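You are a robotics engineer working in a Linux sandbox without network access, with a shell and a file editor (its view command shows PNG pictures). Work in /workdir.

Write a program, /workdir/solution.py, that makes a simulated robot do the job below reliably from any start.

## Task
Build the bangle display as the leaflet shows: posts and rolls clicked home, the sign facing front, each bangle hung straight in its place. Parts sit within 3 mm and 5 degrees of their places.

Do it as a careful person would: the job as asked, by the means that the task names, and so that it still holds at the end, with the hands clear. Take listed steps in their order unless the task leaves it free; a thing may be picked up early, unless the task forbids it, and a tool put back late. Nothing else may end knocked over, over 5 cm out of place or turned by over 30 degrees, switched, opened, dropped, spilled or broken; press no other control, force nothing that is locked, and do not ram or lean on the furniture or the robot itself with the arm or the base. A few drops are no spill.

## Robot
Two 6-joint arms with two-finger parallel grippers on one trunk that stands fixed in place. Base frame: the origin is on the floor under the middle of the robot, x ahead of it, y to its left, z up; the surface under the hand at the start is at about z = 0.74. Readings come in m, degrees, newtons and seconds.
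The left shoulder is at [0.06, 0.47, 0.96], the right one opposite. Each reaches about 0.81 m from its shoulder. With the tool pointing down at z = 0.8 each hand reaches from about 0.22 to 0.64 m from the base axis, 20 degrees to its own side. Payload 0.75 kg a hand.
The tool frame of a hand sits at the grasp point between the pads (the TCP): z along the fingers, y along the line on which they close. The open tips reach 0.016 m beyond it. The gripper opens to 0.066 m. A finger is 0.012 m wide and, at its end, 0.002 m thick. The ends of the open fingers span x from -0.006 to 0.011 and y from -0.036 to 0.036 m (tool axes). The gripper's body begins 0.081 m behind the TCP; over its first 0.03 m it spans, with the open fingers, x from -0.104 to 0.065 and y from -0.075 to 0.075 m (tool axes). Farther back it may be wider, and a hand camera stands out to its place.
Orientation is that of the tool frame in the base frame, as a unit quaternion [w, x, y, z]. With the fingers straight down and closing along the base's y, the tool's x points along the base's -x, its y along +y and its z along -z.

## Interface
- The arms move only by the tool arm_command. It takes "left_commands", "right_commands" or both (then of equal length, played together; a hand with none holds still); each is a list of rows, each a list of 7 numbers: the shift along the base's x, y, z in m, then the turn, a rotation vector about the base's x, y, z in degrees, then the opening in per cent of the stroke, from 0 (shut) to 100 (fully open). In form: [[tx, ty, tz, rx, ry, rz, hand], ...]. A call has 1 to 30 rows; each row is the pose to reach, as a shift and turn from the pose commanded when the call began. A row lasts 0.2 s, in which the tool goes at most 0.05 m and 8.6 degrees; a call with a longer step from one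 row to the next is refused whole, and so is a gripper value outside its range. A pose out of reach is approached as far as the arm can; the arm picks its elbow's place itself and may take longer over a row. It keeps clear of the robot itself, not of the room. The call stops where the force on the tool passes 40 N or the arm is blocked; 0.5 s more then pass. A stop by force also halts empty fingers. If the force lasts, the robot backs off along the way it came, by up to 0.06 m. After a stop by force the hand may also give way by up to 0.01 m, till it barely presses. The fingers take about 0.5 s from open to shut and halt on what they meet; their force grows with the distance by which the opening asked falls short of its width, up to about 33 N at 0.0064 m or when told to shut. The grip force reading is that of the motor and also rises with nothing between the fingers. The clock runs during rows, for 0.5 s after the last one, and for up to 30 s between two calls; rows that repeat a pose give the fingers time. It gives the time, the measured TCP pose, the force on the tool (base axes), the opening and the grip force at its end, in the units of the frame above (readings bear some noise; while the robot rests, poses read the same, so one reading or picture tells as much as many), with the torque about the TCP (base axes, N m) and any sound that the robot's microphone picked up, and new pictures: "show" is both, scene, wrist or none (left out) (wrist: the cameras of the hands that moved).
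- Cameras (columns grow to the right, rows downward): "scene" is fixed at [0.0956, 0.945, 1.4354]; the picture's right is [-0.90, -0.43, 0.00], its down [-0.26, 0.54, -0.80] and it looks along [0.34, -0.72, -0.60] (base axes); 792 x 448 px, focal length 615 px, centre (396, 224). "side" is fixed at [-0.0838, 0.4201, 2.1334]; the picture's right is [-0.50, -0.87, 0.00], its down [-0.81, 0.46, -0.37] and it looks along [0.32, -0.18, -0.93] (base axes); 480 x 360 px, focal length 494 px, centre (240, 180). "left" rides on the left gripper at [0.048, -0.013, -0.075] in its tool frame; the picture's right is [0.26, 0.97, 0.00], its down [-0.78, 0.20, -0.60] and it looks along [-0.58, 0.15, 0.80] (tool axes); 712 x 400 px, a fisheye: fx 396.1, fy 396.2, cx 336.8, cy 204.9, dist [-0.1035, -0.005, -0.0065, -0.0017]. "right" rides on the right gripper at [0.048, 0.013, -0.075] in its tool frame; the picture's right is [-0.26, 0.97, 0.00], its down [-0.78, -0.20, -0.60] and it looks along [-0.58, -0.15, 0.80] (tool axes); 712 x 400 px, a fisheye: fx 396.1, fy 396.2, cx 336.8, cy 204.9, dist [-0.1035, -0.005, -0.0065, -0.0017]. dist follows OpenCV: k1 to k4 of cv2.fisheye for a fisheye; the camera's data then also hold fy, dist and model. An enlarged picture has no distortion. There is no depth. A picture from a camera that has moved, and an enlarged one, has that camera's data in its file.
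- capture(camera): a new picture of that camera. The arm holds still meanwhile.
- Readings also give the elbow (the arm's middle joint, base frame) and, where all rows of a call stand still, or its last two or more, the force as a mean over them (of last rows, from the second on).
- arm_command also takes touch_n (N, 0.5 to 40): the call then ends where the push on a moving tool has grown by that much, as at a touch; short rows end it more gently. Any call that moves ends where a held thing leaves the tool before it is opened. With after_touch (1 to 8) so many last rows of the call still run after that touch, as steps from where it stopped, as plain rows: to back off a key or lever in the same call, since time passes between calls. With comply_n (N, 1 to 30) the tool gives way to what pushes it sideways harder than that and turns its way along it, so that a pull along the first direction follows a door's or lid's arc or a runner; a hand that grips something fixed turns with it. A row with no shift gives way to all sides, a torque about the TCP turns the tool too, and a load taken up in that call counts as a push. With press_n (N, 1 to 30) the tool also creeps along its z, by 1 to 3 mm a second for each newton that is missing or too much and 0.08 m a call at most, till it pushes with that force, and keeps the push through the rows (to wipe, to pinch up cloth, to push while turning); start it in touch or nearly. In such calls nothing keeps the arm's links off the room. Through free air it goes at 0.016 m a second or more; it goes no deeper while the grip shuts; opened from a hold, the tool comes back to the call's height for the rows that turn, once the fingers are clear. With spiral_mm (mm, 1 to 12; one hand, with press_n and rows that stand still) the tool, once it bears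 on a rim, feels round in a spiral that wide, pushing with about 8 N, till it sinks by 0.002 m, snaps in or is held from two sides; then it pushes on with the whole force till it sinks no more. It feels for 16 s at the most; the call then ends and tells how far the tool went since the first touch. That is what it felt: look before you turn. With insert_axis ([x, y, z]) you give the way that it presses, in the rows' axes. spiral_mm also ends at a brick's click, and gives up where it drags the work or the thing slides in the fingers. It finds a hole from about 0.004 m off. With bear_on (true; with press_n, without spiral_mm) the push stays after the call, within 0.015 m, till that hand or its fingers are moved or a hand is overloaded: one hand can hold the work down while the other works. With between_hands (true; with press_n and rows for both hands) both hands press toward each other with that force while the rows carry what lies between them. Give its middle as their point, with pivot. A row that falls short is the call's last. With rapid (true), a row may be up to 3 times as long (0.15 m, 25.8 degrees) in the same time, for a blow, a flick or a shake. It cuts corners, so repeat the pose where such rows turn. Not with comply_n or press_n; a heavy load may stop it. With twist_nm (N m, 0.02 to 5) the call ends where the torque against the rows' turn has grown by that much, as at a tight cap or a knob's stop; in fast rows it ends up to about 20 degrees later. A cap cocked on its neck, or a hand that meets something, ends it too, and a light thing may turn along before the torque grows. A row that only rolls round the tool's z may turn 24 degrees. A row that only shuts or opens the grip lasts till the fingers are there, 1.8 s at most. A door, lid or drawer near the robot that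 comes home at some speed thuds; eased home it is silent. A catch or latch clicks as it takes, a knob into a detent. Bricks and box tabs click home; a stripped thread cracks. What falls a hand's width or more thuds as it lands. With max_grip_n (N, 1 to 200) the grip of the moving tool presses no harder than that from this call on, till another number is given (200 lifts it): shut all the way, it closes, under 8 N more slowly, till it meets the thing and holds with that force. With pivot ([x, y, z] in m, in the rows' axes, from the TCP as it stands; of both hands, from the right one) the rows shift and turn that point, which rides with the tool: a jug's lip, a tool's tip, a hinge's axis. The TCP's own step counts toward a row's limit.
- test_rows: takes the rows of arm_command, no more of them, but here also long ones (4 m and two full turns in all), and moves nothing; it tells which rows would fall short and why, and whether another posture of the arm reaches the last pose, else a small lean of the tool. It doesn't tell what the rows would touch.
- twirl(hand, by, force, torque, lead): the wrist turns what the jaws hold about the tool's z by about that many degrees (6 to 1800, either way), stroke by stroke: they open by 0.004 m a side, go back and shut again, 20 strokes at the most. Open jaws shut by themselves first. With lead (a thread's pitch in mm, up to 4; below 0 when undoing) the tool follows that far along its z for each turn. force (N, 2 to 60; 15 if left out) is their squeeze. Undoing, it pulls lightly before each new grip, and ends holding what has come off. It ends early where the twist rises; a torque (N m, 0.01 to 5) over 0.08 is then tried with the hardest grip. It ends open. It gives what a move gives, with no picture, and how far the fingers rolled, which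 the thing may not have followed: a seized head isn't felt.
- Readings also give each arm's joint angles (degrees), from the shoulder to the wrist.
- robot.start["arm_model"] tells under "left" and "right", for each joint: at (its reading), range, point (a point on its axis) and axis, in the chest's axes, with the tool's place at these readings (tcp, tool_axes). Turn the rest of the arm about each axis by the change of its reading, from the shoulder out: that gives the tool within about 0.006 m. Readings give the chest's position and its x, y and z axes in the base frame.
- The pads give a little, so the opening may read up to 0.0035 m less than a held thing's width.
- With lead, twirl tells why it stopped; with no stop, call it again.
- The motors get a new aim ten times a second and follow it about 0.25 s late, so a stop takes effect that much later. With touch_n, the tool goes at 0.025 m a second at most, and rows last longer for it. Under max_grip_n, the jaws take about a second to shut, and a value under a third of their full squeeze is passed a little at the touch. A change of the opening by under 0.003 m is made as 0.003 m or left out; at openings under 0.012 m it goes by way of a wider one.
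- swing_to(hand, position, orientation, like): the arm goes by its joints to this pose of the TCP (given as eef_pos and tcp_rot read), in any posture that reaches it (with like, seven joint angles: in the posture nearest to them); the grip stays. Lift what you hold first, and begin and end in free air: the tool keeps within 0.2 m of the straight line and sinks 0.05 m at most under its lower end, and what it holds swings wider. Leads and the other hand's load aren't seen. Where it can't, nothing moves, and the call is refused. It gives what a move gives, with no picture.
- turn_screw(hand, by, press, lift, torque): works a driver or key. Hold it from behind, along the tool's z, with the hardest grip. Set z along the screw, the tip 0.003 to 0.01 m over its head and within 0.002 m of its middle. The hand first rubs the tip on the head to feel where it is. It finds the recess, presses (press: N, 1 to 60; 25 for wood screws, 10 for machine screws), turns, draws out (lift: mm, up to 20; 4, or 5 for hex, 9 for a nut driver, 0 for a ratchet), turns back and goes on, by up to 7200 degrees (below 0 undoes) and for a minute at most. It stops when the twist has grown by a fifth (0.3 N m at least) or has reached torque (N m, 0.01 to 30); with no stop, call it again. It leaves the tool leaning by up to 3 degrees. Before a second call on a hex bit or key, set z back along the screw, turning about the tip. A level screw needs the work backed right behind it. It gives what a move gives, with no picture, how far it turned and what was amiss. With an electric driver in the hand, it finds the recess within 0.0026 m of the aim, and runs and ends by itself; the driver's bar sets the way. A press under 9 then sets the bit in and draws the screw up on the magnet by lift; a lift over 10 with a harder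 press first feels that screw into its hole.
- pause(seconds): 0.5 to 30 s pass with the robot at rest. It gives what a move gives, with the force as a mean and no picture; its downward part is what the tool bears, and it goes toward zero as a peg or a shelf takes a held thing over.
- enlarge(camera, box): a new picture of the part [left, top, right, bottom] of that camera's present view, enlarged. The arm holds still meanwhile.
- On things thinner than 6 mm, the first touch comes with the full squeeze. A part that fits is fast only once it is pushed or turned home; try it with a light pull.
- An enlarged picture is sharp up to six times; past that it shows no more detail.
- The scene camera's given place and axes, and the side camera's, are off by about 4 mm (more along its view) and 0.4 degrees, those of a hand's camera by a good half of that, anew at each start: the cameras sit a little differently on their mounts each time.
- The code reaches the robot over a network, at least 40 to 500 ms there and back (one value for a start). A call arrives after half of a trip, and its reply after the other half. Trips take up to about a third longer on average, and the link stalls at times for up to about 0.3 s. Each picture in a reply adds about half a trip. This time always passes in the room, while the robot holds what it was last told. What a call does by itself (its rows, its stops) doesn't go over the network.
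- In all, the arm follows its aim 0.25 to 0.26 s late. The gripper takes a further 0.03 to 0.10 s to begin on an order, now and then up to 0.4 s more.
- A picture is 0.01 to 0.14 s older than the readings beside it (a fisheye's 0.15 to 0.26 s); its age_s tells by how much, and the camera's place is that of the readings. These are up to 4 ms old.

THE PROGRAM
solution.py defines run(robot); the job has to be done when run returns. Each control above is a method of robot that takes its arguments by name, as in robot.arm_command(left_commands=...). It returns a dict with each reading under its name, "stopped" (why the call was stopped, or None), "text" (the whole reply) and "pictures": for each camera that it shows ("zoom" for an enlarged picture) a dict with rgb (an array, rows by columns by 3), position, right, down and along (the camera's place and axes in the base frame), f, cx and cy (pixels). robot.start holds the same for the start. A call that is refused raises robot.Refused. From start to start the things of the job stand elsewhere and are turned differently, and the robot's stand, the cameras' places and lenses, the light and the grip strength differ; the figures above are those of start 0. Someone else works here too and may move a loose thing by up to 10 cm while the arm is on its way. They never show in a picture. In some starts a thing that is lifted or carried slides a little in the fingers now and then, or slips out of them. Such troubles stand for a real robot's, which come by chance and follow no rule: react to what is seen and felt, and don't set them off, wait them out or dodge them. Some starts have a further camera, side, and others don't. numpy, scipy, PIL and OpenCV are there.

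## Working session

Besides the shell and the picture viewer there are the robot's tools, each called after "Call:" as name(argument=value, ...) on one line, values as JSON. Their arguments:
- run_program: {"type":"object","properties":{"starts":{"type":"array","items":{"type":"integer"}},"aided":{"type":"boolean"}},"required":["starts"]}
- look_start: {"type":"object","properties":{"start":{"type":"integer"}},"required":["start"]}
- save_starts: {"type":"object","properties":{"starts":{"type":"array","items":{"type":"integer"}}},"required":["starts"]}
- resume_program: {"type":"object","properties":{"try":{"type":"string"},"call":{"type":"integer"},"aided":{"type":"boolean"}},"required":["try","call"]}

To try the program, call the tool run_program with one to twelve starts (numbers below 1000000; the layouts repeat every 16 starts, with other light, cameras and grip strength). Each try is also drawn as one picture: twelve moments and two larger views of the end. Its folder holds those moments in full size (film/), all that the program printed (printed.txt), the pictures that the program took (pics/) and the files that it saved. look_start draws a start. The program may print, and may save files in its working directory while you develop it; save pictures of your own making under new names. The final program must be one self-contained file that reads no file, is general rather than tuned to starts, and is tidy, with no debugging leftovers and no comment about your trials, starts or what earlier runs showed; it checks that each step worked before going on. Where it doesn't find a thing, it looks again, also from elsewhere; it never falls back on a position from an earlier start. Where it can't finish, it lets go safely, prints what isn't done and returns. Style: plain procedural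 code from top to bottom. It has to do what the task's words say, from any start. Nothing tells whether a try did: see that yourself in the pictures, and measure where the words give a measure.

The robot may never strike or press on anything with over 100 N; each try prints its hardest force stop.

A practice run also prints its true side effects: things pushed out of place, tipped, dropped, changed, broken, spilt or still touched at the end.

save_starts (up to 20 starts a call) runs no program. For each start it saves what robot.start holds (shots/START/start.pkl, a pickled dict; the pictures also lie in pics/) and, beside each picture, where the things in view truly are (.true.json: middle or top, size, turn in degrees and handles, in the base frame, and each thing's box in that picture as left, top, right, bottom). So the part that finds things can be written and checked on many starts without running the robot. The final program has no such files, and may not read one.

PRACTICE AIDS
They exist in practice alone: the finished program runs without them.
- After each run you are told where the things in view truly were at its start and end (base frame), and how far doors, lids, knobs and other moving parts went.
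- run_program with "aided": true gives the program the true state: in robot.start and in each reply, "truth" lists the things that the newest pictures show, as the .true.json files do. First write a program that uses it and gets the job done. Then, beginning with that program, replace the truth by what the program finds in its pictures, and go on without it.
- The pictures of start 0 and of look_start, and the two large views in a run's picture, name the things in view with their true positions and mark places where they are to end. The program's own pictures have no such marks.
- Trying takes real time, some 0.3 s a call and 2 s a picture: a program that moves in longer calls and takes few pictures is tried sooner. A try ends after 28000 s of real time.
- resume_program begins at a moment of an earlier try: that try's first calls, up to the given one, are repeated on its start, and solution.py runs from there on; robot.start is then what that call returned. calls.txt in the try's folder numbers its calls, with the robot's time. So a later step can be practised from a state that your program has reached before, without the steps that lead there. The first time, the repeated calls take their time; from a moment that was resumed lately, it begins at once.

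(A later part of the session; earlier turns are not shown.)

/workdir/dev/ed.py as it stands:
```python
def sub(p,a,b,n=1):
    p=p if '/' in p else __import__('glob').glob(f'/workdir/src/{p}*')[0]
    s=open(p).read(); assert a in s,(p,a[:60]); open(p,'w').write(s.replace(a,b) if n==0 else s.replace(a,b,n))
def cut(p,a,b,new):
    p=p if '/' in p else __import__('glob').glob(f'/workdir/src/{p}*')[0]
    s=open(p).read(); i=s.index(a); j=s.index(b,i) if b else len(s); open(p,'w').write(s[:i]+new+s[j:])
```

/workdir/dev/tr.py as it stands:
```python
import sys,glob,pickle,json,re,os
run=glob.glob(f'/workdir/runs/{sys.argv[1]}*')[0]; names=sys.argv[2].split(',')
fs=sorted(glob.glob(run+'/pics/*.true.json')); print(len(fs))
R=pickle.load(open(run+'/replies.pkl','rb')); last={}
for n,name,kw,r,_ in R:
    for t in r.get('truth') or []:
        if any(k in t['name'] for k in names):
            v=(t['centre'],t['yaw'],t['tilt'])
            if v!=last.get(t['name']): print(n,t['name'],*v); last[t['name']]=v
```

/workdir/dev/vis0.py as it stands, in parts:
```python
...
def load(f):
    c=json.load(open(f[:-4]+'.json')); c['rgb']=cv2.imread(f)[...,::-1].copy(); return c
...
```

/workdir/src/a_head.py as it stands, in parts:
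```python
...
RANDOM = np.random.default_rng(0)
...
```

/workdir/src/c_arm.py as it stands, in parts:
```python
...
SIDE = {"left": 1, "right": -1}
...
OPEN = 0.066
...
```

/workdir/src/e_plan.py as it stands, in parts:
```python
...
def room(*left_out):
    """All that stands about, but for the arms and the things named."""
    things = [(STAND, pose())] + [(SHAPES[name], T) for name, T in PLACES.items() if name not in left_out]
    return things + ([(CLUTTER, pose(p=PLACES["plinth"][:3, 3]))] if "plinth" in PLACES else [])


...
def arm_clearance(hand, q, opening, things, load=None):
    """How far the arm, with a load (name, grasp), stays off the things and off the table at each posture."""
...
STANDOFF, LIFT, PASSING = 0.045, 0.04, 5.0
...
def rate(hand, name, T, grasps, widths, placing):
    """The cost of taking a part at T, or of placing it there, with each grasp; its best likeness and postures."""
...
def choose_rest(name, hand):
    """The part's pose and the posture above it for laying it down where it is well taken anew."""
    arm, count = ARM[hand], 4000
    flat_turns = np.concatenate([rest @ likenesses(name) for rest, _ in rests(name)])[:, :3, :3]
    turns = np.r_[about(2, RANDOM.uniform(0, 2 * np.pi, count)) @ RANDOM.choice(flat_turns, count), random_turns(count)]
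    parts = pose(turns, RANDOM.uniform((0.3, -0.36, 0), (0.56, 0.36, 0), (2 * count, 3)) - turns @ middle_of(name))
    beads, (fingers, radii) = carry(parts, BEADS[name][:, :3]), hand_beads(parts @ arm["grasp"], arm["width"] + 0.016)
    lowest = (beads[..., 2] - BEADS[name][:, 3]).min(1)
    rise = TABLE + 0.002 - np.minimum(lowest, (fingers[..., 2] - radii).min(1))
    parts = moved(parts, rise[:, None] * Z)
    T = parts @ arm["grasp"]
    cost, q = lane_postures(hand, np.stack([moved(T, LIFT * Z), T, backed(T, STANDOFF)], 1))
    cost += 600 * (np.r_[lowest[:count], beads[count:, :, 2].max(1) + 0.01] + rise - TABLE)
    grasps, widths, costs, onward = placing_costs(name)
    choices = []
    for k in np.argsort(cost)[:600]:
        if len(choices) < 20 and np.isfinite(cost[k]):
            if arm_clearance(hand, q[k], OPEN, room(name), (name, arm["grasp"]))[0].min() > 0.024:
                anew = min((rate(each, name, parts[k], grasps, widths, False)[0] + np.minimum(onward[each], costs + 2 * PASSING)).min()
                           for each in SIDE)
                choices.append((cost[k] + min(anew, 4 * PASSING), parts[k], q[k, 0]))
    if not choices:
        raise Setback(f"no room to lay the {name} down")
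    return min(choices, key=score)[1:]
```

```bash
cd /workdir && cat > /tmp/e.py <<'E'
exec(open('dev/ed.py').read())
sub('e',"for k in np.argsort(cost)[:600]:\n        if len(choices) < 20","for k in np.argsort(cost + RANDOM.uniform(0, 4, len(cost)))[:600]:\n        if len(choices) < 25")
E
python3 /tmp/e.py && dev/mk && timeout 570 python3 dev/plan_test.py 7 12 7 12 2>&1 | sed 's/  */ /g' > /tmp/plan.txt; grep -E "==|FAIL|DOWN|cinf|PASS.*PASS|Error" /tmp/plan.txt | cut -c1-300
```

```text
== start 7 [0.56 0. ]
sign pick l z[ 0. 0. -1.] q[-53 45 66 0 69 -10] at[ 0. 4. 38.] DOWN(inf) [0.32 0.05 0.74] x[ 0.85 -0.52 0. ] z[0. 0. 1.] | place l c2.1 z[ 0. -0.67 -0.74] y[-1. 0. 0.] at[ 0. 11. 36.] q[ -36 51 61 -45 49 -101] 0.8s
== start 12 [0.6 0.05]
sign pick r z[ 0.14 0.2 -0.97] q[54 44 68 0 53 0] at[ 0. -2. 40.] DOWN(inf) [ 0.5 -0.34 0.74] x[-0.27 0.96 0. ] z[0. 0. 1.] PASS(inf) | place l c2.2 z[ 0. -0.83 -0.56] y[1. 0. 0.] at[ 0. 28. 40.] q[-25 53 65 -66 55 103] 0.8s
== start 7 [0.56 0. ]
sign pick l z[ 0. 0. -1.] q[-53 45 66 0 69 -10] at[ 0. 4. 38.] DOWN(inf) [0.46 0.33 0.74] x[-1. -0.01 0. ] z[0. 0. 1.] | place l c2.1 z[ 0. -0.67 -0.74] y[-1. 0. 0.] at[ 0. 11. 36.] q[ -36 51 61 -45 49 -101] 0.8s
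== start 12 [0.6 0.05]
sign pick r z[ 0.14 0.2 -0.97] q[54 44 68 0 53 0] at[ 0. -2. 40.] DOWN(inf) [ 0.33 -0.02 0.74] x[0.8 0.59 0. ] z[0. 0. 1.] PASS(inf) | place l c2.4 z[ 0. -0.67 -0.74] y[-1. 0. 0.] at[ 0. 31. 36.] q[-28 53 59 -46 56 -95] 0.8s
```

```bash
cd /workdir && cat > /tmp/e.py <<'E'
exec(open('dev/ed.py').read())
cut('e',"    for k in np.argsort(cost + RANDOM","    if not choices:",'''    for k in np.argsort(cost + RANDOM.uniform(0, 4, len(cost)))[:min(600, np.isfinite(cost).sum())]:
        if arm_clearance(hand, q[k], OPEN, room(name), (name, arm["grasp"]))[0].min() > 0.024:
            anew = [rate(each, name, parts[k], grasps, widths, False)[0] + np.minimum(onward[each], costs + 2 * PASSING)
                    for each in SIDE]
            choices.append((cost[k] + min(np.min(anew), 4 * PASSING), parts[k], q[k, 0]))
            if min(choices, key=score)[0] < 5 + len(choices) / 8:
                break
''')
E
python3 /tmp/e.py && dev/mk && timeout 570 python3 dev/plan_test.py 7 12 12 12 2>&1 | sed 's/  */ /g' > /tmp/plan.txt; grep -E "==|FAIL|DOWN|cinf|PASS.*PASS|Error" /tmp/plan.txt | cut -c1-300
```

```text
== start 7 [0.56 0. ]
sign pick l z[ 0. 0. -1.] q[-53 45 66 0 69 -10] at[ 0. 4. 38.] DOWN(inf) [0.33 0.06 0.74] x[1. 0. 0.] z[0. 0. 1.] | place r c1.6 z[ 0. 0.83 -0.56] y[-1. 0. 0.] at[ 0. -8. 40.] q[ 34 51 69 70 47 -101] 0.3s
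== start 12 [0.6 0.05]
sign pick r z[ 0.14 0.2 -0.97] q[54 44 68 0 53 0] at[ 0. -2. 40.] DOWN(inf) [ 0.5 -0.34 0.74] x[-0.27 0.96 0. ] z[0. 0. 1.] PASS(inf) | place l c2.2 z[ 0. -0.83 -0.56] y[1. 0. 0.] at[ 0. 28. 40.] q[-25 53 65 -66 55 103] 1.3s
== start 12 [0.6 0.05]
sign pick r z[ 0.14 0.2 -0.97] q[54 44 68 0 53 0] at[ 0. -2. 40.] DOWN(inf) [ 0.32 -0.11 0.74] x[0.89 0.46 0. ] z[0. 0. 1.] | place l c3.3 z[ 0. -0.67 -0.74] y[1. 0. 0.] at[ 0. 25. 41.] q[-28 53 57 -45 56 83] 1.1s
== start 12 [0.6 0.05]
sign pick r z[ 0.14 0.2 -0.97] q[54 44 68 0 53 0] at[ 0. -2. 40.] DOWN(inf) [0.33 0.05 0.74] x[-0.67 0.74 0. ] z[0. 0. 1.] | place l c3.3 z[ 0. -0.67 -0.74] y[1. 0. 0.] at[ 0. 25. 41.] q[-28 53 57 -45 56 83] 0.9s
```

Call:
run_program(starts=[96,97,98,99,100,101,103,104,107,108,109,110], aided=true)

```text
start 96: the program ran to its end; ended at 1464 s after 544 calls; force stops 0; side effects: none; picture: runs/013_start96/film.png
truly, at the start (base frame, m): orange bangle middle [0.265, 0.007, 0.745], turned 99.0 degrees; blue bangle middle [0.255, 0.292, 0.745], turned -97.0 degrees; pink bangle middle [0.258, -0.113, 0.745], turned -111.0 degrees; green bangle middle [0.365, 0.432, 0.745], turned -5.0 degrees; name sign middle [0.359, 0.268, 0.76], turned -97.0 degrees; short post middle [0.41, 0.314, 0.747], turned -178.0 degrees; black roll middle [0.478, 0.43, 0.753], turned 100.0 degrees; tall post middle [0.394, -0.105, 0.748], turned -25.0 degrees; cream roll middle [0.52, -0.08, 0.759], turned -85.0 degrees; marble plinth middle [0.455, 0.15, 0.752], turned -90.0 degrees; leaflet middle [0.669, 0.408, 0.873], turned -91.0 degrees
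truly, at the end (base frame, m): orange bangle middle [0.437, 0.192, 0.849], turned -176.0 degrees; blue bangle middle [0.445, 0.1, 0.85], turned 4.0 degrees; pink bangle middle [0.502, 0.197, 0.925], turned 4.0 degrees; green bangle middle [0.509, 0.102, 0.925], turned 3.0 degrees; name sign middle [0.407, 0.143, 0.77], turned -86.0 degrees; short post middle [0.441, 0.146, 0.8], turned 95.0 degrees; black roll middle [0.441, 0.146, 0.859], turned 95.0 degrees; tall post middle [0.506, 0.15, 0.838], turned -85.0 degrees; cream roll middle [0.506, 0.15, 0.934], turned -86.0 degrees; leaflet middle [0.669, 0.408, 0.873], turned -91.0 degrees; marble plinth middle [0.461, 0.147, 0.752], turned -86.0 degrees
Setback: something holds the right hand back.
Setback: something holds the right hand back.
The display is built.

start 97: the program ran to its end; ended at 1417 s after 508 calls; force stops 0; side effects: none; picture: runs/013_start97/film.png
truly, at the start (base frame, m): orange bangle middle [0.293, -0.127, 0.745], turned -86.0 degrees; blue bangle middle [0.306, 0.202, 0.745], turned 17.0 degrees; pink bangle middle [0.32, -0.276, 0.745], turned -110.0 degrees; green bangle middle [0.342, 0.374, 0.745], turned -115.0 degrees; name sign middle [0.315, 0.077, 0.76], turned 74.0 degrees; short post middle [0.427, 0.206, 0.747], turned 155.0 degrees; black roll middle [0.579, 0.266, 0.753], turned 58.0 degrees; tall post middle [0.447, -0.179, 0.748], turned -27.0 degrees; cream roll middle [0.612, -0.147, 0.759], turned -84.0 degrees; marble plinth middle [0.505, 0.05, 0.752], turned -90.0 degrees
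truly, at the end (base frame, m): orange bangle middle [0.485, 0.096, 0.849], turned 0.0 degrees; blue bangle middle [0.485, 0.004, 0.85], turned 179.0 degrees; pink bangle middle [0.55, 0.096, 0.924], turned -180.0 degrees; green bangle middle [0.55, 0.003, 0.924], turned 0.0 degrees; name sign middle [0.452, 0.05, 0.77], turned -90.0 degrees; short post middle [0.485, 0.05, 0.8], turned 91.0 degrees; black roll middle [0.485, 0.05, 0.859], turned 90.0 degrees; tall post middle [0.55, 0.05, 0.838], turned -89.0 degrees; cream roll middle [0.55, 0.05, 0.934], turned -90.0 degrees
Setback: the cream roll is not where it was.
The display is built.

start 98: the program ran to its end; ended at 969 s after 360 calls; force stops 0; side effects: none; picture: runs/013_start98/film.png
truly, at the start (base frame, m): orange bangle middle [0.389, -0.129, 0.745], turned -79.0 degrees; blue bangle middle [0.407, 0.114, 0.745], turned -147.0 degrees; pink bangle middle [0.389, -0.278, 0.745], turned -94.0 degrees; green bangle middle [0.371, 0.26, 0.745], turned -82.0 degrees; name sign middle [0.41, -0.001, 0.76], turned -89.0 degrees; short post middle [0.515, 0.238, 0.747], turned 171.0 degrees; black roll middle [0.644, 0.195, 0.753], turned -104.0 degrees; tall post middle [0.479, -0.266, 0.748], turned 1.0 degrees; cream roll middle [0.608, -0.194, 0.759], turned -68.0 degrees; marble plinth middle [0.555, 0.0, 0.752], turned -90.0 degrees
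truly, at the end (base frame, m): orange bangle middle [0.389, -0.129, 0.745], turned -79.0 degrees; blue bangle middle [0.407, 0.114, 0.745], turned -147.0 degrees; pink bangle middle [0.389, -0.278, 0.745], turned -94.0 degrees; green bangle middle [0.371, 0.26, 0.745], turned -82.0 degrees; name sign middle [0.501, 0.001, 0.77], turned -90.0 degrees; short post middle [0.534, 0.001, 0.8], turned 91.0 degrees; black roll middle [0.737, 0.135, 0.753], turned -104.0 degrees; tall post middle [0.599, 0.0, 0.838], turned 89.0 degrees; cream roll middle [0.608, -0.194, 0.759], turned -68.0 degrees
Setback: no grasp reaches the black roll.
Setback: no grasp reaches the black roll.
Setback: no grasp reaches the black roll.
Setback: no grasp reaches the black roll.
Setback: no grasp reaches the black roll.
Setback: no grasp reaches the black roll.
Setback: no grasp reaches the black roll.
Setback: no grasp reaches the black roll.
Setback: no grasp reaches the black roll.
Setback: no grasp reaches the black roll.
Not done: black roll, cream roll, blue bangle, orange bangle, green bangle, pink bangle.

start 99: the program ran to its end; ended at 1334 s after 445 calls; force stops 0; side effects: none; picture: runs/013_start99/film.png
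truly, at the start (base frame, m): orange bangle middle [0.299, -0.16, 0.745], turned -83.0 degrees; blue bangle middle [0.26, 0.15, 0.745], turned -94.0 degrees; pink bangle middle [0.394, -0.364, 0.745], turned -116.0 degrees; green bangle middle [0.396, 0.38, 0.745], turned -167.0 degrees; name sign middle [0.314, 0.007, 0.76], turned -28.0 degrees; short post middle [0.388, 0.205, 0.747], turned 179.0 degrees; black roll middle [0.477, 0.217, 0.759], turned -119.0 degrees; tall post middle [0.481, -0.235, 0.748], turned 0.0 degrees; cream roll middle [0.545, -0.193, 0.759], turned -77.0 degrees; marble plinth middle [0.455, 0.0, 0.752], turned -90.0 degrees
truly, at the end (base frame, m): orange bangle middle [0.436, 0.048, 0.85], turned 0.0 degrees; blue bangle middle [0.434, -0.046, 0.85], turned 180.0 degrees; pink bangle middle [0.5, 0.047, 0.924], turned -180.0 degrees; green bangle middle [0.499, -0.046, 0.924], turned 0.0 degrees; name sign middle [0.401, 0.001, 0.77], turned -90.0 degrees; short post middle [0.435, 0.001, 0.8], turned 90.0 degrees; black roll middle [0.435, 0.001, 0.859], turned 89.0 degrees; tall post middle [0.5, 0.0, 0.838], turned 89.0 degrees; cream roll middle [0.5, 0.0, 0.934], turned -90.0 degrees
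The display is built.

start 100: the program ran to its end; ended at 1449 s after 504 calls; force stops 0; side effects: none; picture: runs/013_start100/film.png
truly, at the start (base frame, m): orange bangle middle [0.356, -0.118, 0.745], turned -97.0 degrees; blue bangle middle [0.306, 0.189, 0.745], turned -103.0 degrees; pink bangle middle [0.346, -0.232, 0.745], turned -150.0 degrees; green bangle middle [0.319, 0.302, 0.745], turned -108.0 degrees; name sign middle [0.34, 0.002, 0.76], turned -97.0 degrees; short post middle [0.408, 0.127, 0.747], turned 178.0 degrees; black roll middle [0.536, 0.238, 0.759], turned -100.0 degrees; tall post middle [0.485, -0.214, 0.748], turned 22.0 degrees; cream roll middle [0.564, -0.181, 0.759], turned -86.0 degrees; marble plinth middle [0.505, 0.05, 0.752], turned -90.0 degrees; leaflet middle [0.701, 0.278, 0.873], turned -93.0 degrees
truly, at the end (base frame, m): orange bangle middle [0.486, 0.098, 0.85], turned 0.0 degrees; blue bangle middle [0.484, 0.004, 0.85], turned 179.0 degrees; pink bangle middle [0.549, 0.097, 0.925], turned 0.0 degrees; green bangle middle [0.551, 0.003, 0.924], turned -1.0 degrees; name sign middle [0.451, 0.051, 0.77], turned -91.0 degrees; short post middle [0.485, 0.05, 0.8], turned 91.0 degrees; black roll middle [0.485, 0.05, 0.859], turned -91.0 degrees; tall post middle [0.55, 0.05, 0.838], turned -90.0 degrees; cream roll middle [0.55, 0.05, 0.934], turned -89.0 degrees; leaflet middle [0.701, 0.278, 0.873], turned -93.0 degrees
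Setback: the tall post does not go in.
The display is built.

start 101: the program ran to its end; ended at 3141 s after 1001 calls; force stops 0; side effects: none; picture: runs/013_start101/film.png
truly, at the start (base frame, m): orange bangle middle [0.308, -0.033, 0.745], turned 161.0 degrees; blue bangle middle [0.277, 0.195, 0.745], turned 133.0 degrees; pink bangle middle [0.318, -0.301, 0.745], turned -75.0 degrees; green bangle middle [0.356, 0.345, 0.745], turned -69.0 degrees; name sign middle [0.293, 0.099, 0.76], turned 160.0 degrees; short post middle [0.512, 0.205, 0.747], turned 148.0 degrees; black roll middle [0.441, 0.279, 0.759], turned -90.0 degrees; tall post middle [0.425, -0.168, 0.748], turned -16.0 degrees; cream roll middle [0.564, -0.139, 0.759], turned -104.0 degrees; marble plinth middle [0.455, 0.05, 0.752], turned -90.0 degrees; leaflet middle [0.697, 0.309, 0.873], turned -79.0 degrees
truly, at the end (base frame, m): orange bangle middle [0.435, 0.098, 0.849], turned 180.0 degrees; blue bangle middle [0.434, 0.005, 0.85], turned 0.0 degrees; pink bangle middle [0.5, 0.098, 0.924], turned 180.0 degrees; green bangle middle [0.499, 0.003, 0.924], turned -1.0 degrees; name sign middle [0.401, 0.051, 0.77], turned -91.0 degrees; short post middle [0.435, 0.051, 0.8], turned 90.0 degrees; black roll middle [0.435, 0.051, 0.859], turned -91.0 degrees; tall post middle [0.5, 0.05, 0.838], turned 89.0 degrees; cream roll middle [0.5, 0.05, 0.934], turned -90.0 degrees; leaflet middle [0.697, 0.309, 0.873], turned -79.0 degrees
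Setback: the short post is not where it was.
Setback: the short post is not where it was.
Setback: the grip missed the short post.
Setback: the short post is not where it was.
Setback: the short post is not where it was.
Setback: the short post is not where it was.
Setback: no view of the tall post.
Setback: no view of the tall post.
Setback: no view of the tall post.
Setback: no view of the tall post.
Setback: the blue bangle is not seen where it should be.
Setback: the blue bangle is not seen where it should be.
Setback: the blue bangle sits badly.
Setback: the pink bangle sits badly.
The display is built.

start 103: the program ran to its end; ended at 1502 s after 558 calls; force stops 0; side effects: none; picture: runs/013_start103/film.png
truly, at the start (base frame, m): orange bangle middle [0.416, -0.141, 0.745], turned -114.0 degrees; blue bangle middle [0.379, 0.166, 0.745], turned -118.0 degrees; pink bangle middle [0.415, -0.251, 0.745], turned -175.0 degrees; green bangle middle [0.379, 0.286, 0.745], turned -108.0 degrees; name sign middle [0.378, 0.045, 0.76], turned 137.0 degrees; short post middle [0.478, 0.216, 0.747], turned 176.0 degrees; black roll middle [0.673, 0.172, 0.759], turned -75.0 degrees; tall post middle [0.542, -0.246, 0.748], turned 9.0 degrees; cream roll middle [0.668, -0.233, 0.759], turned -105.0 degrees; marble plinth middle [0.555, 0.0, 0.752], turned -90.0 degrees
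truly, at the end (base frame, m): orange bangle middle [0.535, 0.048, 0.85], turned -1.0 degrees; blue bangle middle [0.535, -0.045, 0.85], turned -1.0 degrees; pink bangle middle [0.601, 0.047, 0.925], turned 180.0 degrees; green bangle middle [0.6, -0.048, 0.924], turned 179.0 degrees; name sign middle [0.502, 0.001, 0.77], turned -91.0 degrees; short post middle [0.535, 0.001, 0.8], turned 89.0 degrees; black roll middle [0.535, 0.001, 0.859], turned -90.0 degrees; tall post middle [0.6, 0.0, 0.838], turned 89.0 degrees; cream roll middle [0.6, 0.0, 0.934], turned -90.0 degrees
Setback: the tall post does not go in.
The display is built.

start 104: the program ran to its end; ended at 2553 s after 924 calls; force stops 6, the hardest at 41 N; side effects: none; picture: runs/013_start104/film.png
truly, at the start (base frame, m): orange bangle middle [0.397, -0.23, 0.745], turned -86.0 degrees; blue bangle middle [0.333, 0.158, 0.745], turned -88.0 degrees; pink bangle middle [0.282, -0.171, 0.745], turned -116.0 degrees; green bangle middle [0.374, 0.328, 0.745], turned 176.0 degrees; name sign middle [0.322, 0.077, 0.76], turned -28.0 degrees; short post middle [0.408, 0.217, 0.747], turned -178.0 degrees; black roll middle [0.504, 0.25, 0.753], turned -115.0 degrees; tall post middle [0.511, -0.222, 0.748], turned -8.0 degrees; cream roll middle [0.583, -0.186, 0.759], turned -93.0 degrees; marble plinth middle [0.455, 0.0, 0.752], turned -90.0 degrees; leaflet middle [0.719, 0.173, 0.873], turned -87.0 degrees
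truly, at the end (base frame, m): orange bangle middle [0.434, 0.047, 0.849], turned 0.0 degrees; blue bangle middle [0.436, -0.046, 0.85], turned -180.0 degrees; pink bangle middle [0.5, 0.047, 0.924], turned 0.0 degrees; green bangle middle [0.5, -0.045, 0.924], turned 180.0 degrees; name sign middle [0.401, 0.0, 0.77], turned -91.0 degrees; short post middle [0.435, 0.001, 0.8], turned 90.0 degrees; black roll middle [0.435, 0.001, 0.859], turned 91.0 degrees; tall post middle [0.5, 0.0, 0.838], turned 89.0 degrees; cream roll middle [0.5, 0.0, 0.934], turned -90.0 degrees
Setback: the sign sits badly.
Setback: the left arm was stopped: stopped in row 8 (left hand): the force on the tool passed its limit at 40 N (the readings are from after the stop); the commanded pose is now the measured one.
Setback: the left arm was stopped: stopped in row 1 (left hand): the force on the tool passed its limit at 40 N (the readings are from after the stop); the commanded pose is now the measured one.
Setback: the left arm was stopped: stopped in row 8 (left hand): the force on the tool passed its limit at 40 N (the readings are from after the stop); the commanded pose is now the measured one.
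Setback: the left arm was stopped: stopped in row 1 (left hand): the force on the tool passed its limit at 41 N (the readings are from after the stop); the commanded pose is now the measured one.
Setback: the left arm was stopped: stopped in row 8 (left hand): the force on the tool passed its limit at 40 N (the readings are from after the stop); the commanded pose is now the measured one.
Setback: the left arm was stopped: stopped in row 1 (left hand): the force on the tool passed its limit at 40 N (the readings are from after the stop); the commanded pose is now the measured one.
Setback: no view of the short post.
Setback: something holds the right hand back.
Setback: the blue bangle sits badly.
Setback: the blue bangle sits badly.
Setback: the blue bangle sits badly.
Setback: the blue bangle sits badly.
The display is built.

start 107: the program ran to its end; ended at 1564 s after 603 calls; force stops 0; side effects: none; picture: runs/013_start107/film.png
truly, at the start (base frame, m): orange bangle middle [0.429, -0.092, 0.745], turned 60.0 degrees; blue bangle middle [0.43, 0.182, 0.745], turned -93.0 degrees; pink bangle middle [0.438, -0.24, 0.745], turned -92.0 degrees; green bangle middle [0.482, 0.401, 0.745], turned 156.0 degrees; name sign middle [0.444, 0.083, 0.76], turned -75.0 degrees; short post middle [0.537, 0.207, 0.747], turned 165.0 degrees; black roll middle [0.712, 0.241, 0.759], turned -104.0 degrees; tall post middle [0.523, -0.196, 0.748], turned -6.0 degrees; cream roll middle [0.685, -0.151, 0.759], turned -96.0 degrees; marble plinth middle [0.605, 0.05, 0.752], turned -90.0 degrees
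truly, at the end (base frame, m): orange bangle middle [0.588, 0.1, 0.849], turned 178.0 degrees; blue bangle middle [0.587, 0.007, 0.849], turned -2.0 degrees; pink bangle middle [0.656, 0.099, 0.924], turned -1.0 degrees; green bangle middle [0.65, 0.006, 0.925], turned -2.0 degrees; name sign middle [0.554, 0.056, 0.77], turned -93.0 degrees; short post middle [0.588, 0.054, 0.8], turned 89.0 degrees; black roll middle [0.588, 0.054, 0.859], turned -91.0 degrees; tall post middle [0.653, 0.051, 0.838], turned -92.0 degrees; cream roll middle [0.653, 0.051, 0.934], turned -94.0 degrees
Setback: the green bangle has shifted.
The display is built.

start 108: the program ran to its end; ended at 1575 s after 609 calls; force stops 0; side effects: none; picture: runs/013_start108/film.png
truly, at the start (base frame, m): orange bangle middle [0.4, -0.119, 0.745], turned -91.0 degrees; blue bangle middle [0.432, 0.201, 0.745], turned -71.0 degrees; pink bangle middle [0.437, -0.234, 0.745], turned -69.0 degrees; green bangle middle [0.549, 0.4, 0.745], turned 36.0 degrees; name sign middle [0.406, 0.004, 0.76], turned 54.0 degrees; short post middle [0.566, 0.267, 0.747], turned -150.0 degrees; black roll middle [0.676, 0.301, 0.759], turned -94.0 degrees; tall post middle [0.529, -0.204, 0.748], turned 8.0 degrees; cream roll middle [0.633, -0.194, 0.759], turned -122.0 degrees
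truly, at the end (base frame, m): orange bangle middle [0.585, 0.097, 0.85], turned 1.0 degrees; blue bangle middle [0.585, 0.002, 0.849], turned 0.0 degrees; pink bangle middle [0.65, 0.097, 0.925], turned -180.0 degrees; green bangle middle [0.65, 0.003, 0.924], turned -1.0 degrees; name sign middle [0.551, 0.05, 0.77], turned -90.0 degrees; short post middle [0.585, 0.05, 0.8], turned 91.0 degrees; black roll middle [0.585, 0.05, 0.859], turned -90.0 degrees; tall post middle [0.65, 0.05, 0.838], turned -89.0 degrees; cream roll middle [0.65, 0.05, 0.934], turned -90.0 degrees
Setback: the tall post does not go in.
Setback: the orange bangle sits badly.
The display is built.

start 109: the program ran to its end; ended at 1356 s after 492 calls; force stops 0; side effects: none; picture: runs/013_start109/film.png
truly, at the start (base frame, m): orange bangle middle [0.367, -0.129, 0.745], turned -96.0 degrees; blue bangle middle [0.308, 0.198, 0.745], turned -104.0 degrees; pink bangle middle [0.309, -0.25, 0.745], turned -68.0 degrees; green bangle middle [0.42, 0.404, 0.745], turned -110.0 degrees; name sign middle [0.321, 0.087, 0.76], turned 151.0 degrees; short post middle [0.436, 0.248, 0.747], turned 169.0 degrees; black roll middle [0.521, 0.253, 0.753], turned 110.0 degrees; tall post middle [0.482, -0.217, 0.748], turned 4.0 degrees; cream roll middle [0.633, -0.11, 0.759], turned -109.0 degrees; marble plinth middle [0.505, 0.05, 0.752], turned -90.0 degrees
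truly, at the end (base frame, m): orange bangle middle [0.486, 0.097, 0.85], turned 0.0 degrees; blue bangle middle [0.487, 0.004, 0.85], turned -1.0 degrees; pink bangle middle [0.551, 0.097, 0.924], turned -1.0 degrees; green bangle middle [0.552, 0.002, 0.924], turned 179.0 degrees; name sign middle [0.453, 0.051, 0.77], turned -91.0 degrees; short post middle [0.487, 0.051, 0.8], turned 90.0 degrees; black roll middle [0.487, 0.051, 0.859], turned 91.0 degrees; tall post middle [0.552, 0.05, 0.838], turned -90.0 degrees; cream roll middle [0.552, 0.05, 0.934], turned -89.0 degrees
The display is built.

start 110: the program ran to its end; ended at 1581 s after 556 calls; force stops 0; side effects: none; picture: runs/013_start110/film.png
truly, at the start (base frame, m): orange bangle middle [0.397, -0.158, 0.745], turned -157.0 degrees; blue bangle middle [0.469, 0.167, 0.745], turned 57.0 degrees; pink bangle middle [0.397, -0.287, 0.745], turned -97.0 degrees; green bangle middle [0.433, 0.341, 0.745], turned -83.0 degrees; name sign middle [0.399, 0.052, 0.76], turned -173.0 degrees; short post middle [0.558, 0.232, 0.747], turned 175.0 degrees; black roll middle [0.634, 0.23, 0.759], turned -88.0 degrees; tall post middle [0.491, -0.269, 0.748], turned 1.0 degrees; cream roll middle [0.616, -0.264, 0.753], turned 110.0 degrees; marble plinth middle [0.555, 0.0, 0.752], turned -90.0 degrees
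truly, at the end (base frame, m): orange bangle middle [0.532, 0.045, 0.849], turned -179.0 degrees; blue bangle middle [0.537, -0.046, 0.849], turned 1.0 degrees; pink bangle middle [0.599, 0.048, 0.924], turned 2.0 degrees; green bangle middle [0.601, -0.045, 0.925], turned -179.0 degrees; name sign middle [0.501, -0.002, 0.77], turned -88.0 degrees; short post middle [0.535, -0.001, 0.8], turned 93.0 degrees; black roll middle [0.535, -0.001, 0.859], turned -87.0 degrees; tall post middle [0.6, 0.001, 0.838], turned 91.0 degrees; cream roll middle [0.6, 0.001, 0.934], turned -89.0 degrees
Setback: the cream roll does not go in.
The display is built.
```

```bash
cd /workdir && for s in 96 97 98 99 100 101 103 104 107 108 109 110; do echo "== $s: $(tail -1 runs/013_start$s/log.txt | cut -c1-50)"; grep SETBACK runs/013_start$s/log.txt | sed 's/  */ /g' | cut -c1-60 | tr '\n' ';'; echo; done; du -sh runs; df -h . | tail -1
```

```text
== 96: 544 end t=1464 real 1673 cpu 89 ['plinth', 'short 
223 SETBACK something holds the right hand back;230 SETBACK something holds the right hand back;
== 97: 508 end t=1418 real 1631 cpu 80 ['plinth', 'short 
208 SETBACK the cream roll is not where it was;
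== 98: 360 end t=969 real 1051 cpu 49 ['plinth', 'sign', 
149 SETBACK no grasp reaches the black roll;172 SETBACK no grasp reaches the black roll;195 SETBACK no grasp reaches the black roll;218 SETBACK no grasp reaches the black roll;241 SETBACK no grasp reaches the black roll;265 SETBACK no grasp reaches the black roll;288 SETBACK no grasp reaches the black roll;311 SETBACK no grasp reaches the black roll;334 SETBACK no grasp reaches the black roll;357 SETBACK no grasp reaches the black roll;
== 99: 445 end t=1334 real 1537 cpu 75 ['plinth', 'short 

== 100: 504 end t=1449 real 1679 cpu 75 ['plinth', 'short 
157 SETBACK the tall post does not go in;
== 101: 1001 end t=3141 real 3399 cpu 183 ['plinth', 'shor
 64 SETBACK the short post is not where it was; 88 SETBACK the short post is not where it was;121 SETBACK the grip missed the short post;148 SETBACK the short post is not where it was;172 SETBACK the short post is not where it was;196 SETBACK the short post is not where it was;285 SETBACK no view of the tall post;302 SETBACK no view of the tall post;345 SETBACK no view of the tall post;361 SETBACK no view of the tall post;597 SETBACK the blue bangle is not seen where it should be;620 SETBACK the blue bangle is not seen where it should be;687 SETBACK the blue bangle sits badly;908 SETBACK the pink bangle sits badly;
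== 103: 558 end t=1502 real 1695 cpu 79 ['plinth', 'short 
177 SETBACK the tall post does not go in;
== 104: 924 end t=2553 real 2734 cpu 141 ['plinth', 'short
 59 SETBACK the sign sits badly; 98 SETBACK the left arm was stopped: stopped in row 8 (left;131 SETBACK the left arm was stopped: stopped in row 1 (left;163 SETBACK the left arm was stopped: stopped in row 8 (left;195 SETBACK the left arm was stopped: stopped in row 1 (left;227 SETBACK the left arm was stopped: stopped in row 8 (left;260 SETBACK the left arm was stopped: stopped in row 1 (left;298 SETBACK no view of the short post;348 SETBACK something holds the right hand back;575 SETBACK the blue bangle sits badly;602 SETBACK the blue bangle sits badly;631 SETBACK the blue bangle sits badly;659 SETBACK the blue bangle sits badly;
== 107: 603 end t=1564 real 1769 cpu 90 ['plinth', 'short 
516 SETBACK the green bangle has shifted;
== 108: 609 end t=1575 real 1858 cpu 81 ['plinth', 'short 
181 SETBACK the tall post does not go in;415 SETBACK the orange bangle sits badly;
== 109: 492 end t=1356 real 1537 cpu 76 ['plinth', 'short 

== 110: 556 end t=1580 real 1772 cpu 84 ['plinth', 'short 
260 SETBACK the cream roll does not go in;
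3.5G	runs
/dev/vda        252G  4.9G   77G   7% /
```

```bash
cd /workdir && python3 dev/tr.py 013_start98 "black" | head; dev/lg 013_start98 140 172 | head -30; echo; echo ==== 96; dev/lg 013_start96 205 240 'anchor'; python3 dev/tr.py 013_start96 "plinth" | head -12
```

```text
0
1 black roll [0.644, 0.195, 0.753] -104.0 88
148 black roll [0.695, 0.16, 0.753] -100.0 88
150 black roll [0.737, 0.135, 0.753] -104.0 88
147 refine tall post 2 0.96 [0.19 -0.06 0.91]mm [0.11 -0.14 -0.69]deg o147_016
147 observed tall post [0.04 0.03 0.91]mm [0.11 -0.14 -0.7]deg truth ([0.599, 0.0, 0.838], 89.0, 0)
147 build_in black roll t=406
147 locate black roll t=406
149 located black roll [694. 167. 755.] err [-16. 19. -1.] z [-0.98 0.18 0.03] o149_017
149 pick black roll t=409
149 SETBACK no grasp reaches the black roll
149 free_hands t=409
152 survey t=424
169 found black roll [782. 122. 759.] [45. -13. 6.]
169 build_in black roll t=459
169 locate black roll t=459
172 located black roll [741. 200. 751.] err [4. 65. -2.] z [-0. -0.02 1.] o172_018
172 pick black roll t=468
172 SETBACK no grasp reaches the black roll
172 free_hands t=468

==== 96
207 refine cream roll 2 0.52 [6.05 0.01 -0.12]mm [3.05 -14.58 0.7]deg o207_022
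207 refine cream roll 2 0.45 [10.39 -3.85 -5.81]mm [-0.16 -14.65 -2.9]deg o207_023
207 refine cream roll 2 0.51 [-0.19 -0.27 -5.3]mm [-3.05 9.6 -1.72]deg o207_024
207 refine cream roll 2 0.51 [-1.33 -2.36 1.24]mm [-0.01 0.97 0.54]deg o207_025
207 located cream roll [517. -83. 761.] err [-3. -3. 2.] z [-0. -0. 1.] o207_026
207 pick cream roll t=544
207 choice right z [0.21 0.85 -0.48] y [-0.86 -0.07 -0.5] at [4. 32. 33.] [19. 44. 99. -78. -49. 5.]
211 refine cream roll 1 0.82 [-1.18 -0.99 -1.48]mm [-0.14 -0.04 -0.13]deg o211_027
214 ease 2 [1.01 0.72 -0.04]mm [0.38 0.15 -0.19]deg trim [0. 0. 0. 0. 0. 0.]
215 grip right 0 -> 24.5 33.1
216 put cream roll t=573
223 SETBACK something holds the right hand back
223 free_hands t=594
223 build_in cream roll t=594
223 put cream roll t=594
230 SETBACK something holds the right hand back
230 free_hands t=610
230 set_down cream roll t=610
239 ease 7 [1.81 2.62 5.32]mm [0.53 -0.56 0.02]deg trim [0.05 -0.15 0.14 -0.1 0.36 0.27]
239 let_go right t=636
240 grip right 40 -> 40.3 0.0
0
1 marble plinth [0.455, 0.15, 0.752] -90.0 0
218 marble plinth [0.457, 0.149, 0.752] -89.0 0
219 marble plinth [0.46, 0.148, 0.752] -87.0 0
221 marble plinth [0.46, 0.147, 0.752] -87.0 0
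226 marble plinth [0.461, 0.147, 0.752] -86.0 0
```

```bash
cd /workdir && cat > dev/rp.py <<'E'
import sys,glob,pickle,numpy as np
np.set_printoptions(suppress=True,linewidth=220,precision=3)
run=glob.glob(f'/workdir/runs/{sys.argv[1]}')[0]; a,b=int(sys.argv[2]),int(sys.argv[3]); h=sys.argv[4]; names=sys.argv[5].split(',') if len(sys.argv)>5 else []
for n,name,kw,r,A in pickle.load(open(run+'/replies.pkl','rb')):
    if a<=n<=b:
        k=[x for x in kw if x.endswith('commands')]
        print(n,name[:7],(k[0][0]+str(len(kw[k[0]]))) if k else '',f"t{r['time_s']:.0f}",np.array(r[h+'_eef_pos']),'F',np.array(r[h+'_contact_force']).round(),f"w{r[h+'_width']*1e3:.1f} g{r[h+'_grip_force']:.0f}",*[(t['centre'],t['yaw'],t['tilt']) for t in r.get('truth') or [] if any(x in t['name'] for x in names)])
E
python3 dev/rp.py 013_start96 214 232 right "cream,tall"; ls runs/013_start96/ | grep -E "o2[0-4]"
```

```text
214 arm_com r6 t570 [ 0.527 -0.121  0.781] F [-4. -2.  3.] w47.9 g0 ([0.5, 0.15, 0.838], -89.0, 0) ([0.52, -0.08, 0.759], -85.0, 0)
215 arm_com r3 t571 [ 0.528 -0.121  0.782] F [-4. -2.  1.] w24.5 g33 ([0.5, 0.15, 0.838], -89.0, 0) ([0.521, -0.08, 0.759], -85.0, 0)
216 arm_com r8 t573 [ 0.527 -0.121  0.819] F [ 6.  2. -4.] w24.5 g33 ([0.5, 0.15, 0.838], -89.0, 0) ([0.521, -0.081, 0.796], -85.0, 1)
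217 arm_com r30 t580 [0.503 0.111 1.002] F [-4. -5. -0.] w25.2 g33 ([0.5, 0.15, 0.838], -89.0, 0) ([0.507, 0.136, 0.957], -120.0, 54)
218 arm_com r10 t583 [0.507 0.109 0.989] F [-5. -7.  8.] w25.2 g33 ([0.502, 0.15, 0.838], -88.0, 0) ([0.511, 0.135, 0.945], -120.0, 53)
219 arm_com r8 t585 [0.509 0.109 0.989] F [-2. -6. 11.] w25.2 g33 ([0.505, 0.15, 0.838], -86.0, 0) ([0.513, 0.135, 0.945], -121.0, 53)
220 arm_com r8 t587 [0.509 0.109 0.988] F [-3. -7. 13.] w25.2 g33 ([0.505, 0.15, 0.838], -86.0, 0) ([0.512, 0.134, 0.944], -121.0, 53)
221 arm_com r8 t589 [0.509 0.109 0.988] F [-0. -5. 14.] w25.2 g33 ([0.505, 0.15, 0.838], -86.0, 0) ([0.512, 0.134, 0.944], -121.0, 53)
222 arm_com r8 t592 [0.508 0.109 0.987] F [ 0. -6. 15.] w25.2 g33 ([0.505, 0.15, 0.838], -86.0, 0) ([0.511, 0.134, 0.943], -121.0, 53)
223 arm_com r8 t594 [0.507 0.109 0.987] F [ 0. -7. 15.] w25.2 g33 ([0.505, 0.15, 0.838], -86.0, 0) ([0.511, 0.134, 0.943], -121.0, 54)
224 arm_com r7 t596 [0.504 0.112 1.014] F [-5. -5. -2.] w25.2 g33 ([0.505, 0.15, 0.838], -86.0, 0) ([0.509, 0.136, 0.97], -121.0, 54)
225 arm_com r11 t598 [0.507 0.11  0.988] F [-2. -4.  7.] w25.2 g33 ([0.505, 0.15, 0.838], -86.0, 0) ([0.51, 0.135, 0.943], -121.0, 54)
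226 arm_com r8 t601 [0.507 0.111 0.988] F [-3. -8. 10.] w25.2 g33 ([0.506, 0.15, 0.838], -85.0, 0) ([0.511, 0.136, 0.944], -123.0, 54)
227 arm_com r8 t603 [0.507 0.11  0.987] F [-0. -2. 13.] w25.2 g33 ([0.506, 0.15, 0.838], -85.0, 0) ([0.511, 0.135, 0.943], -123.0, 54)
228 arm_com r8 t605 [0.506 0.111 0.987] F [-3. -7. 15.] w25.2 g34 ([0.506, 0.15, 0.838], -85.0, 0) ([0.511, 0.135, 0.943], -124.0, 54)
229 arm_com r8 t607 [0.507 0.11  0.987] F [ 0. -5. 15.] w25.2 g33 ([0.506, 0.15, 0.838], -85.0, 0) ([0.511, 0.135, 0.943], -123.0, 54)
230 arm_com r8 t610 [0.506 0.11  0.987] F [-2. -7. 14.] w24.8 g33 ([0.506, 0.15, 0.838], -85.0, 0) ([0.511, 0.135, 0.943], -123.0, 54)
231 arm_com r30 t618 [0.42  0.009 1.044] F [0. 0. 2.] w24.8 g33 ([0.506, 0.15, 0.838], -85.0, 0) ([0.435, 0.046, 1.016], -138.0, 36)
232 arm_com r10 t620 [ 0.459 -0.103  0.823] F [-0. -0.  6.] w24.8 g33 ([0.506, 0.15, 0.838], -85.0, 0) ([0.471, -0.07, 0.787], -137.0, 42)
o202_021_black_roll.jpg
o207_022_cream_roll.jpg
o207_023_cream_roll.jpg
o207_024_cream_roll.jpg
o207_025_cream_roll.jpg
o207_026_cream_roll.jpg
o211_027_cream_roll.jpg
```

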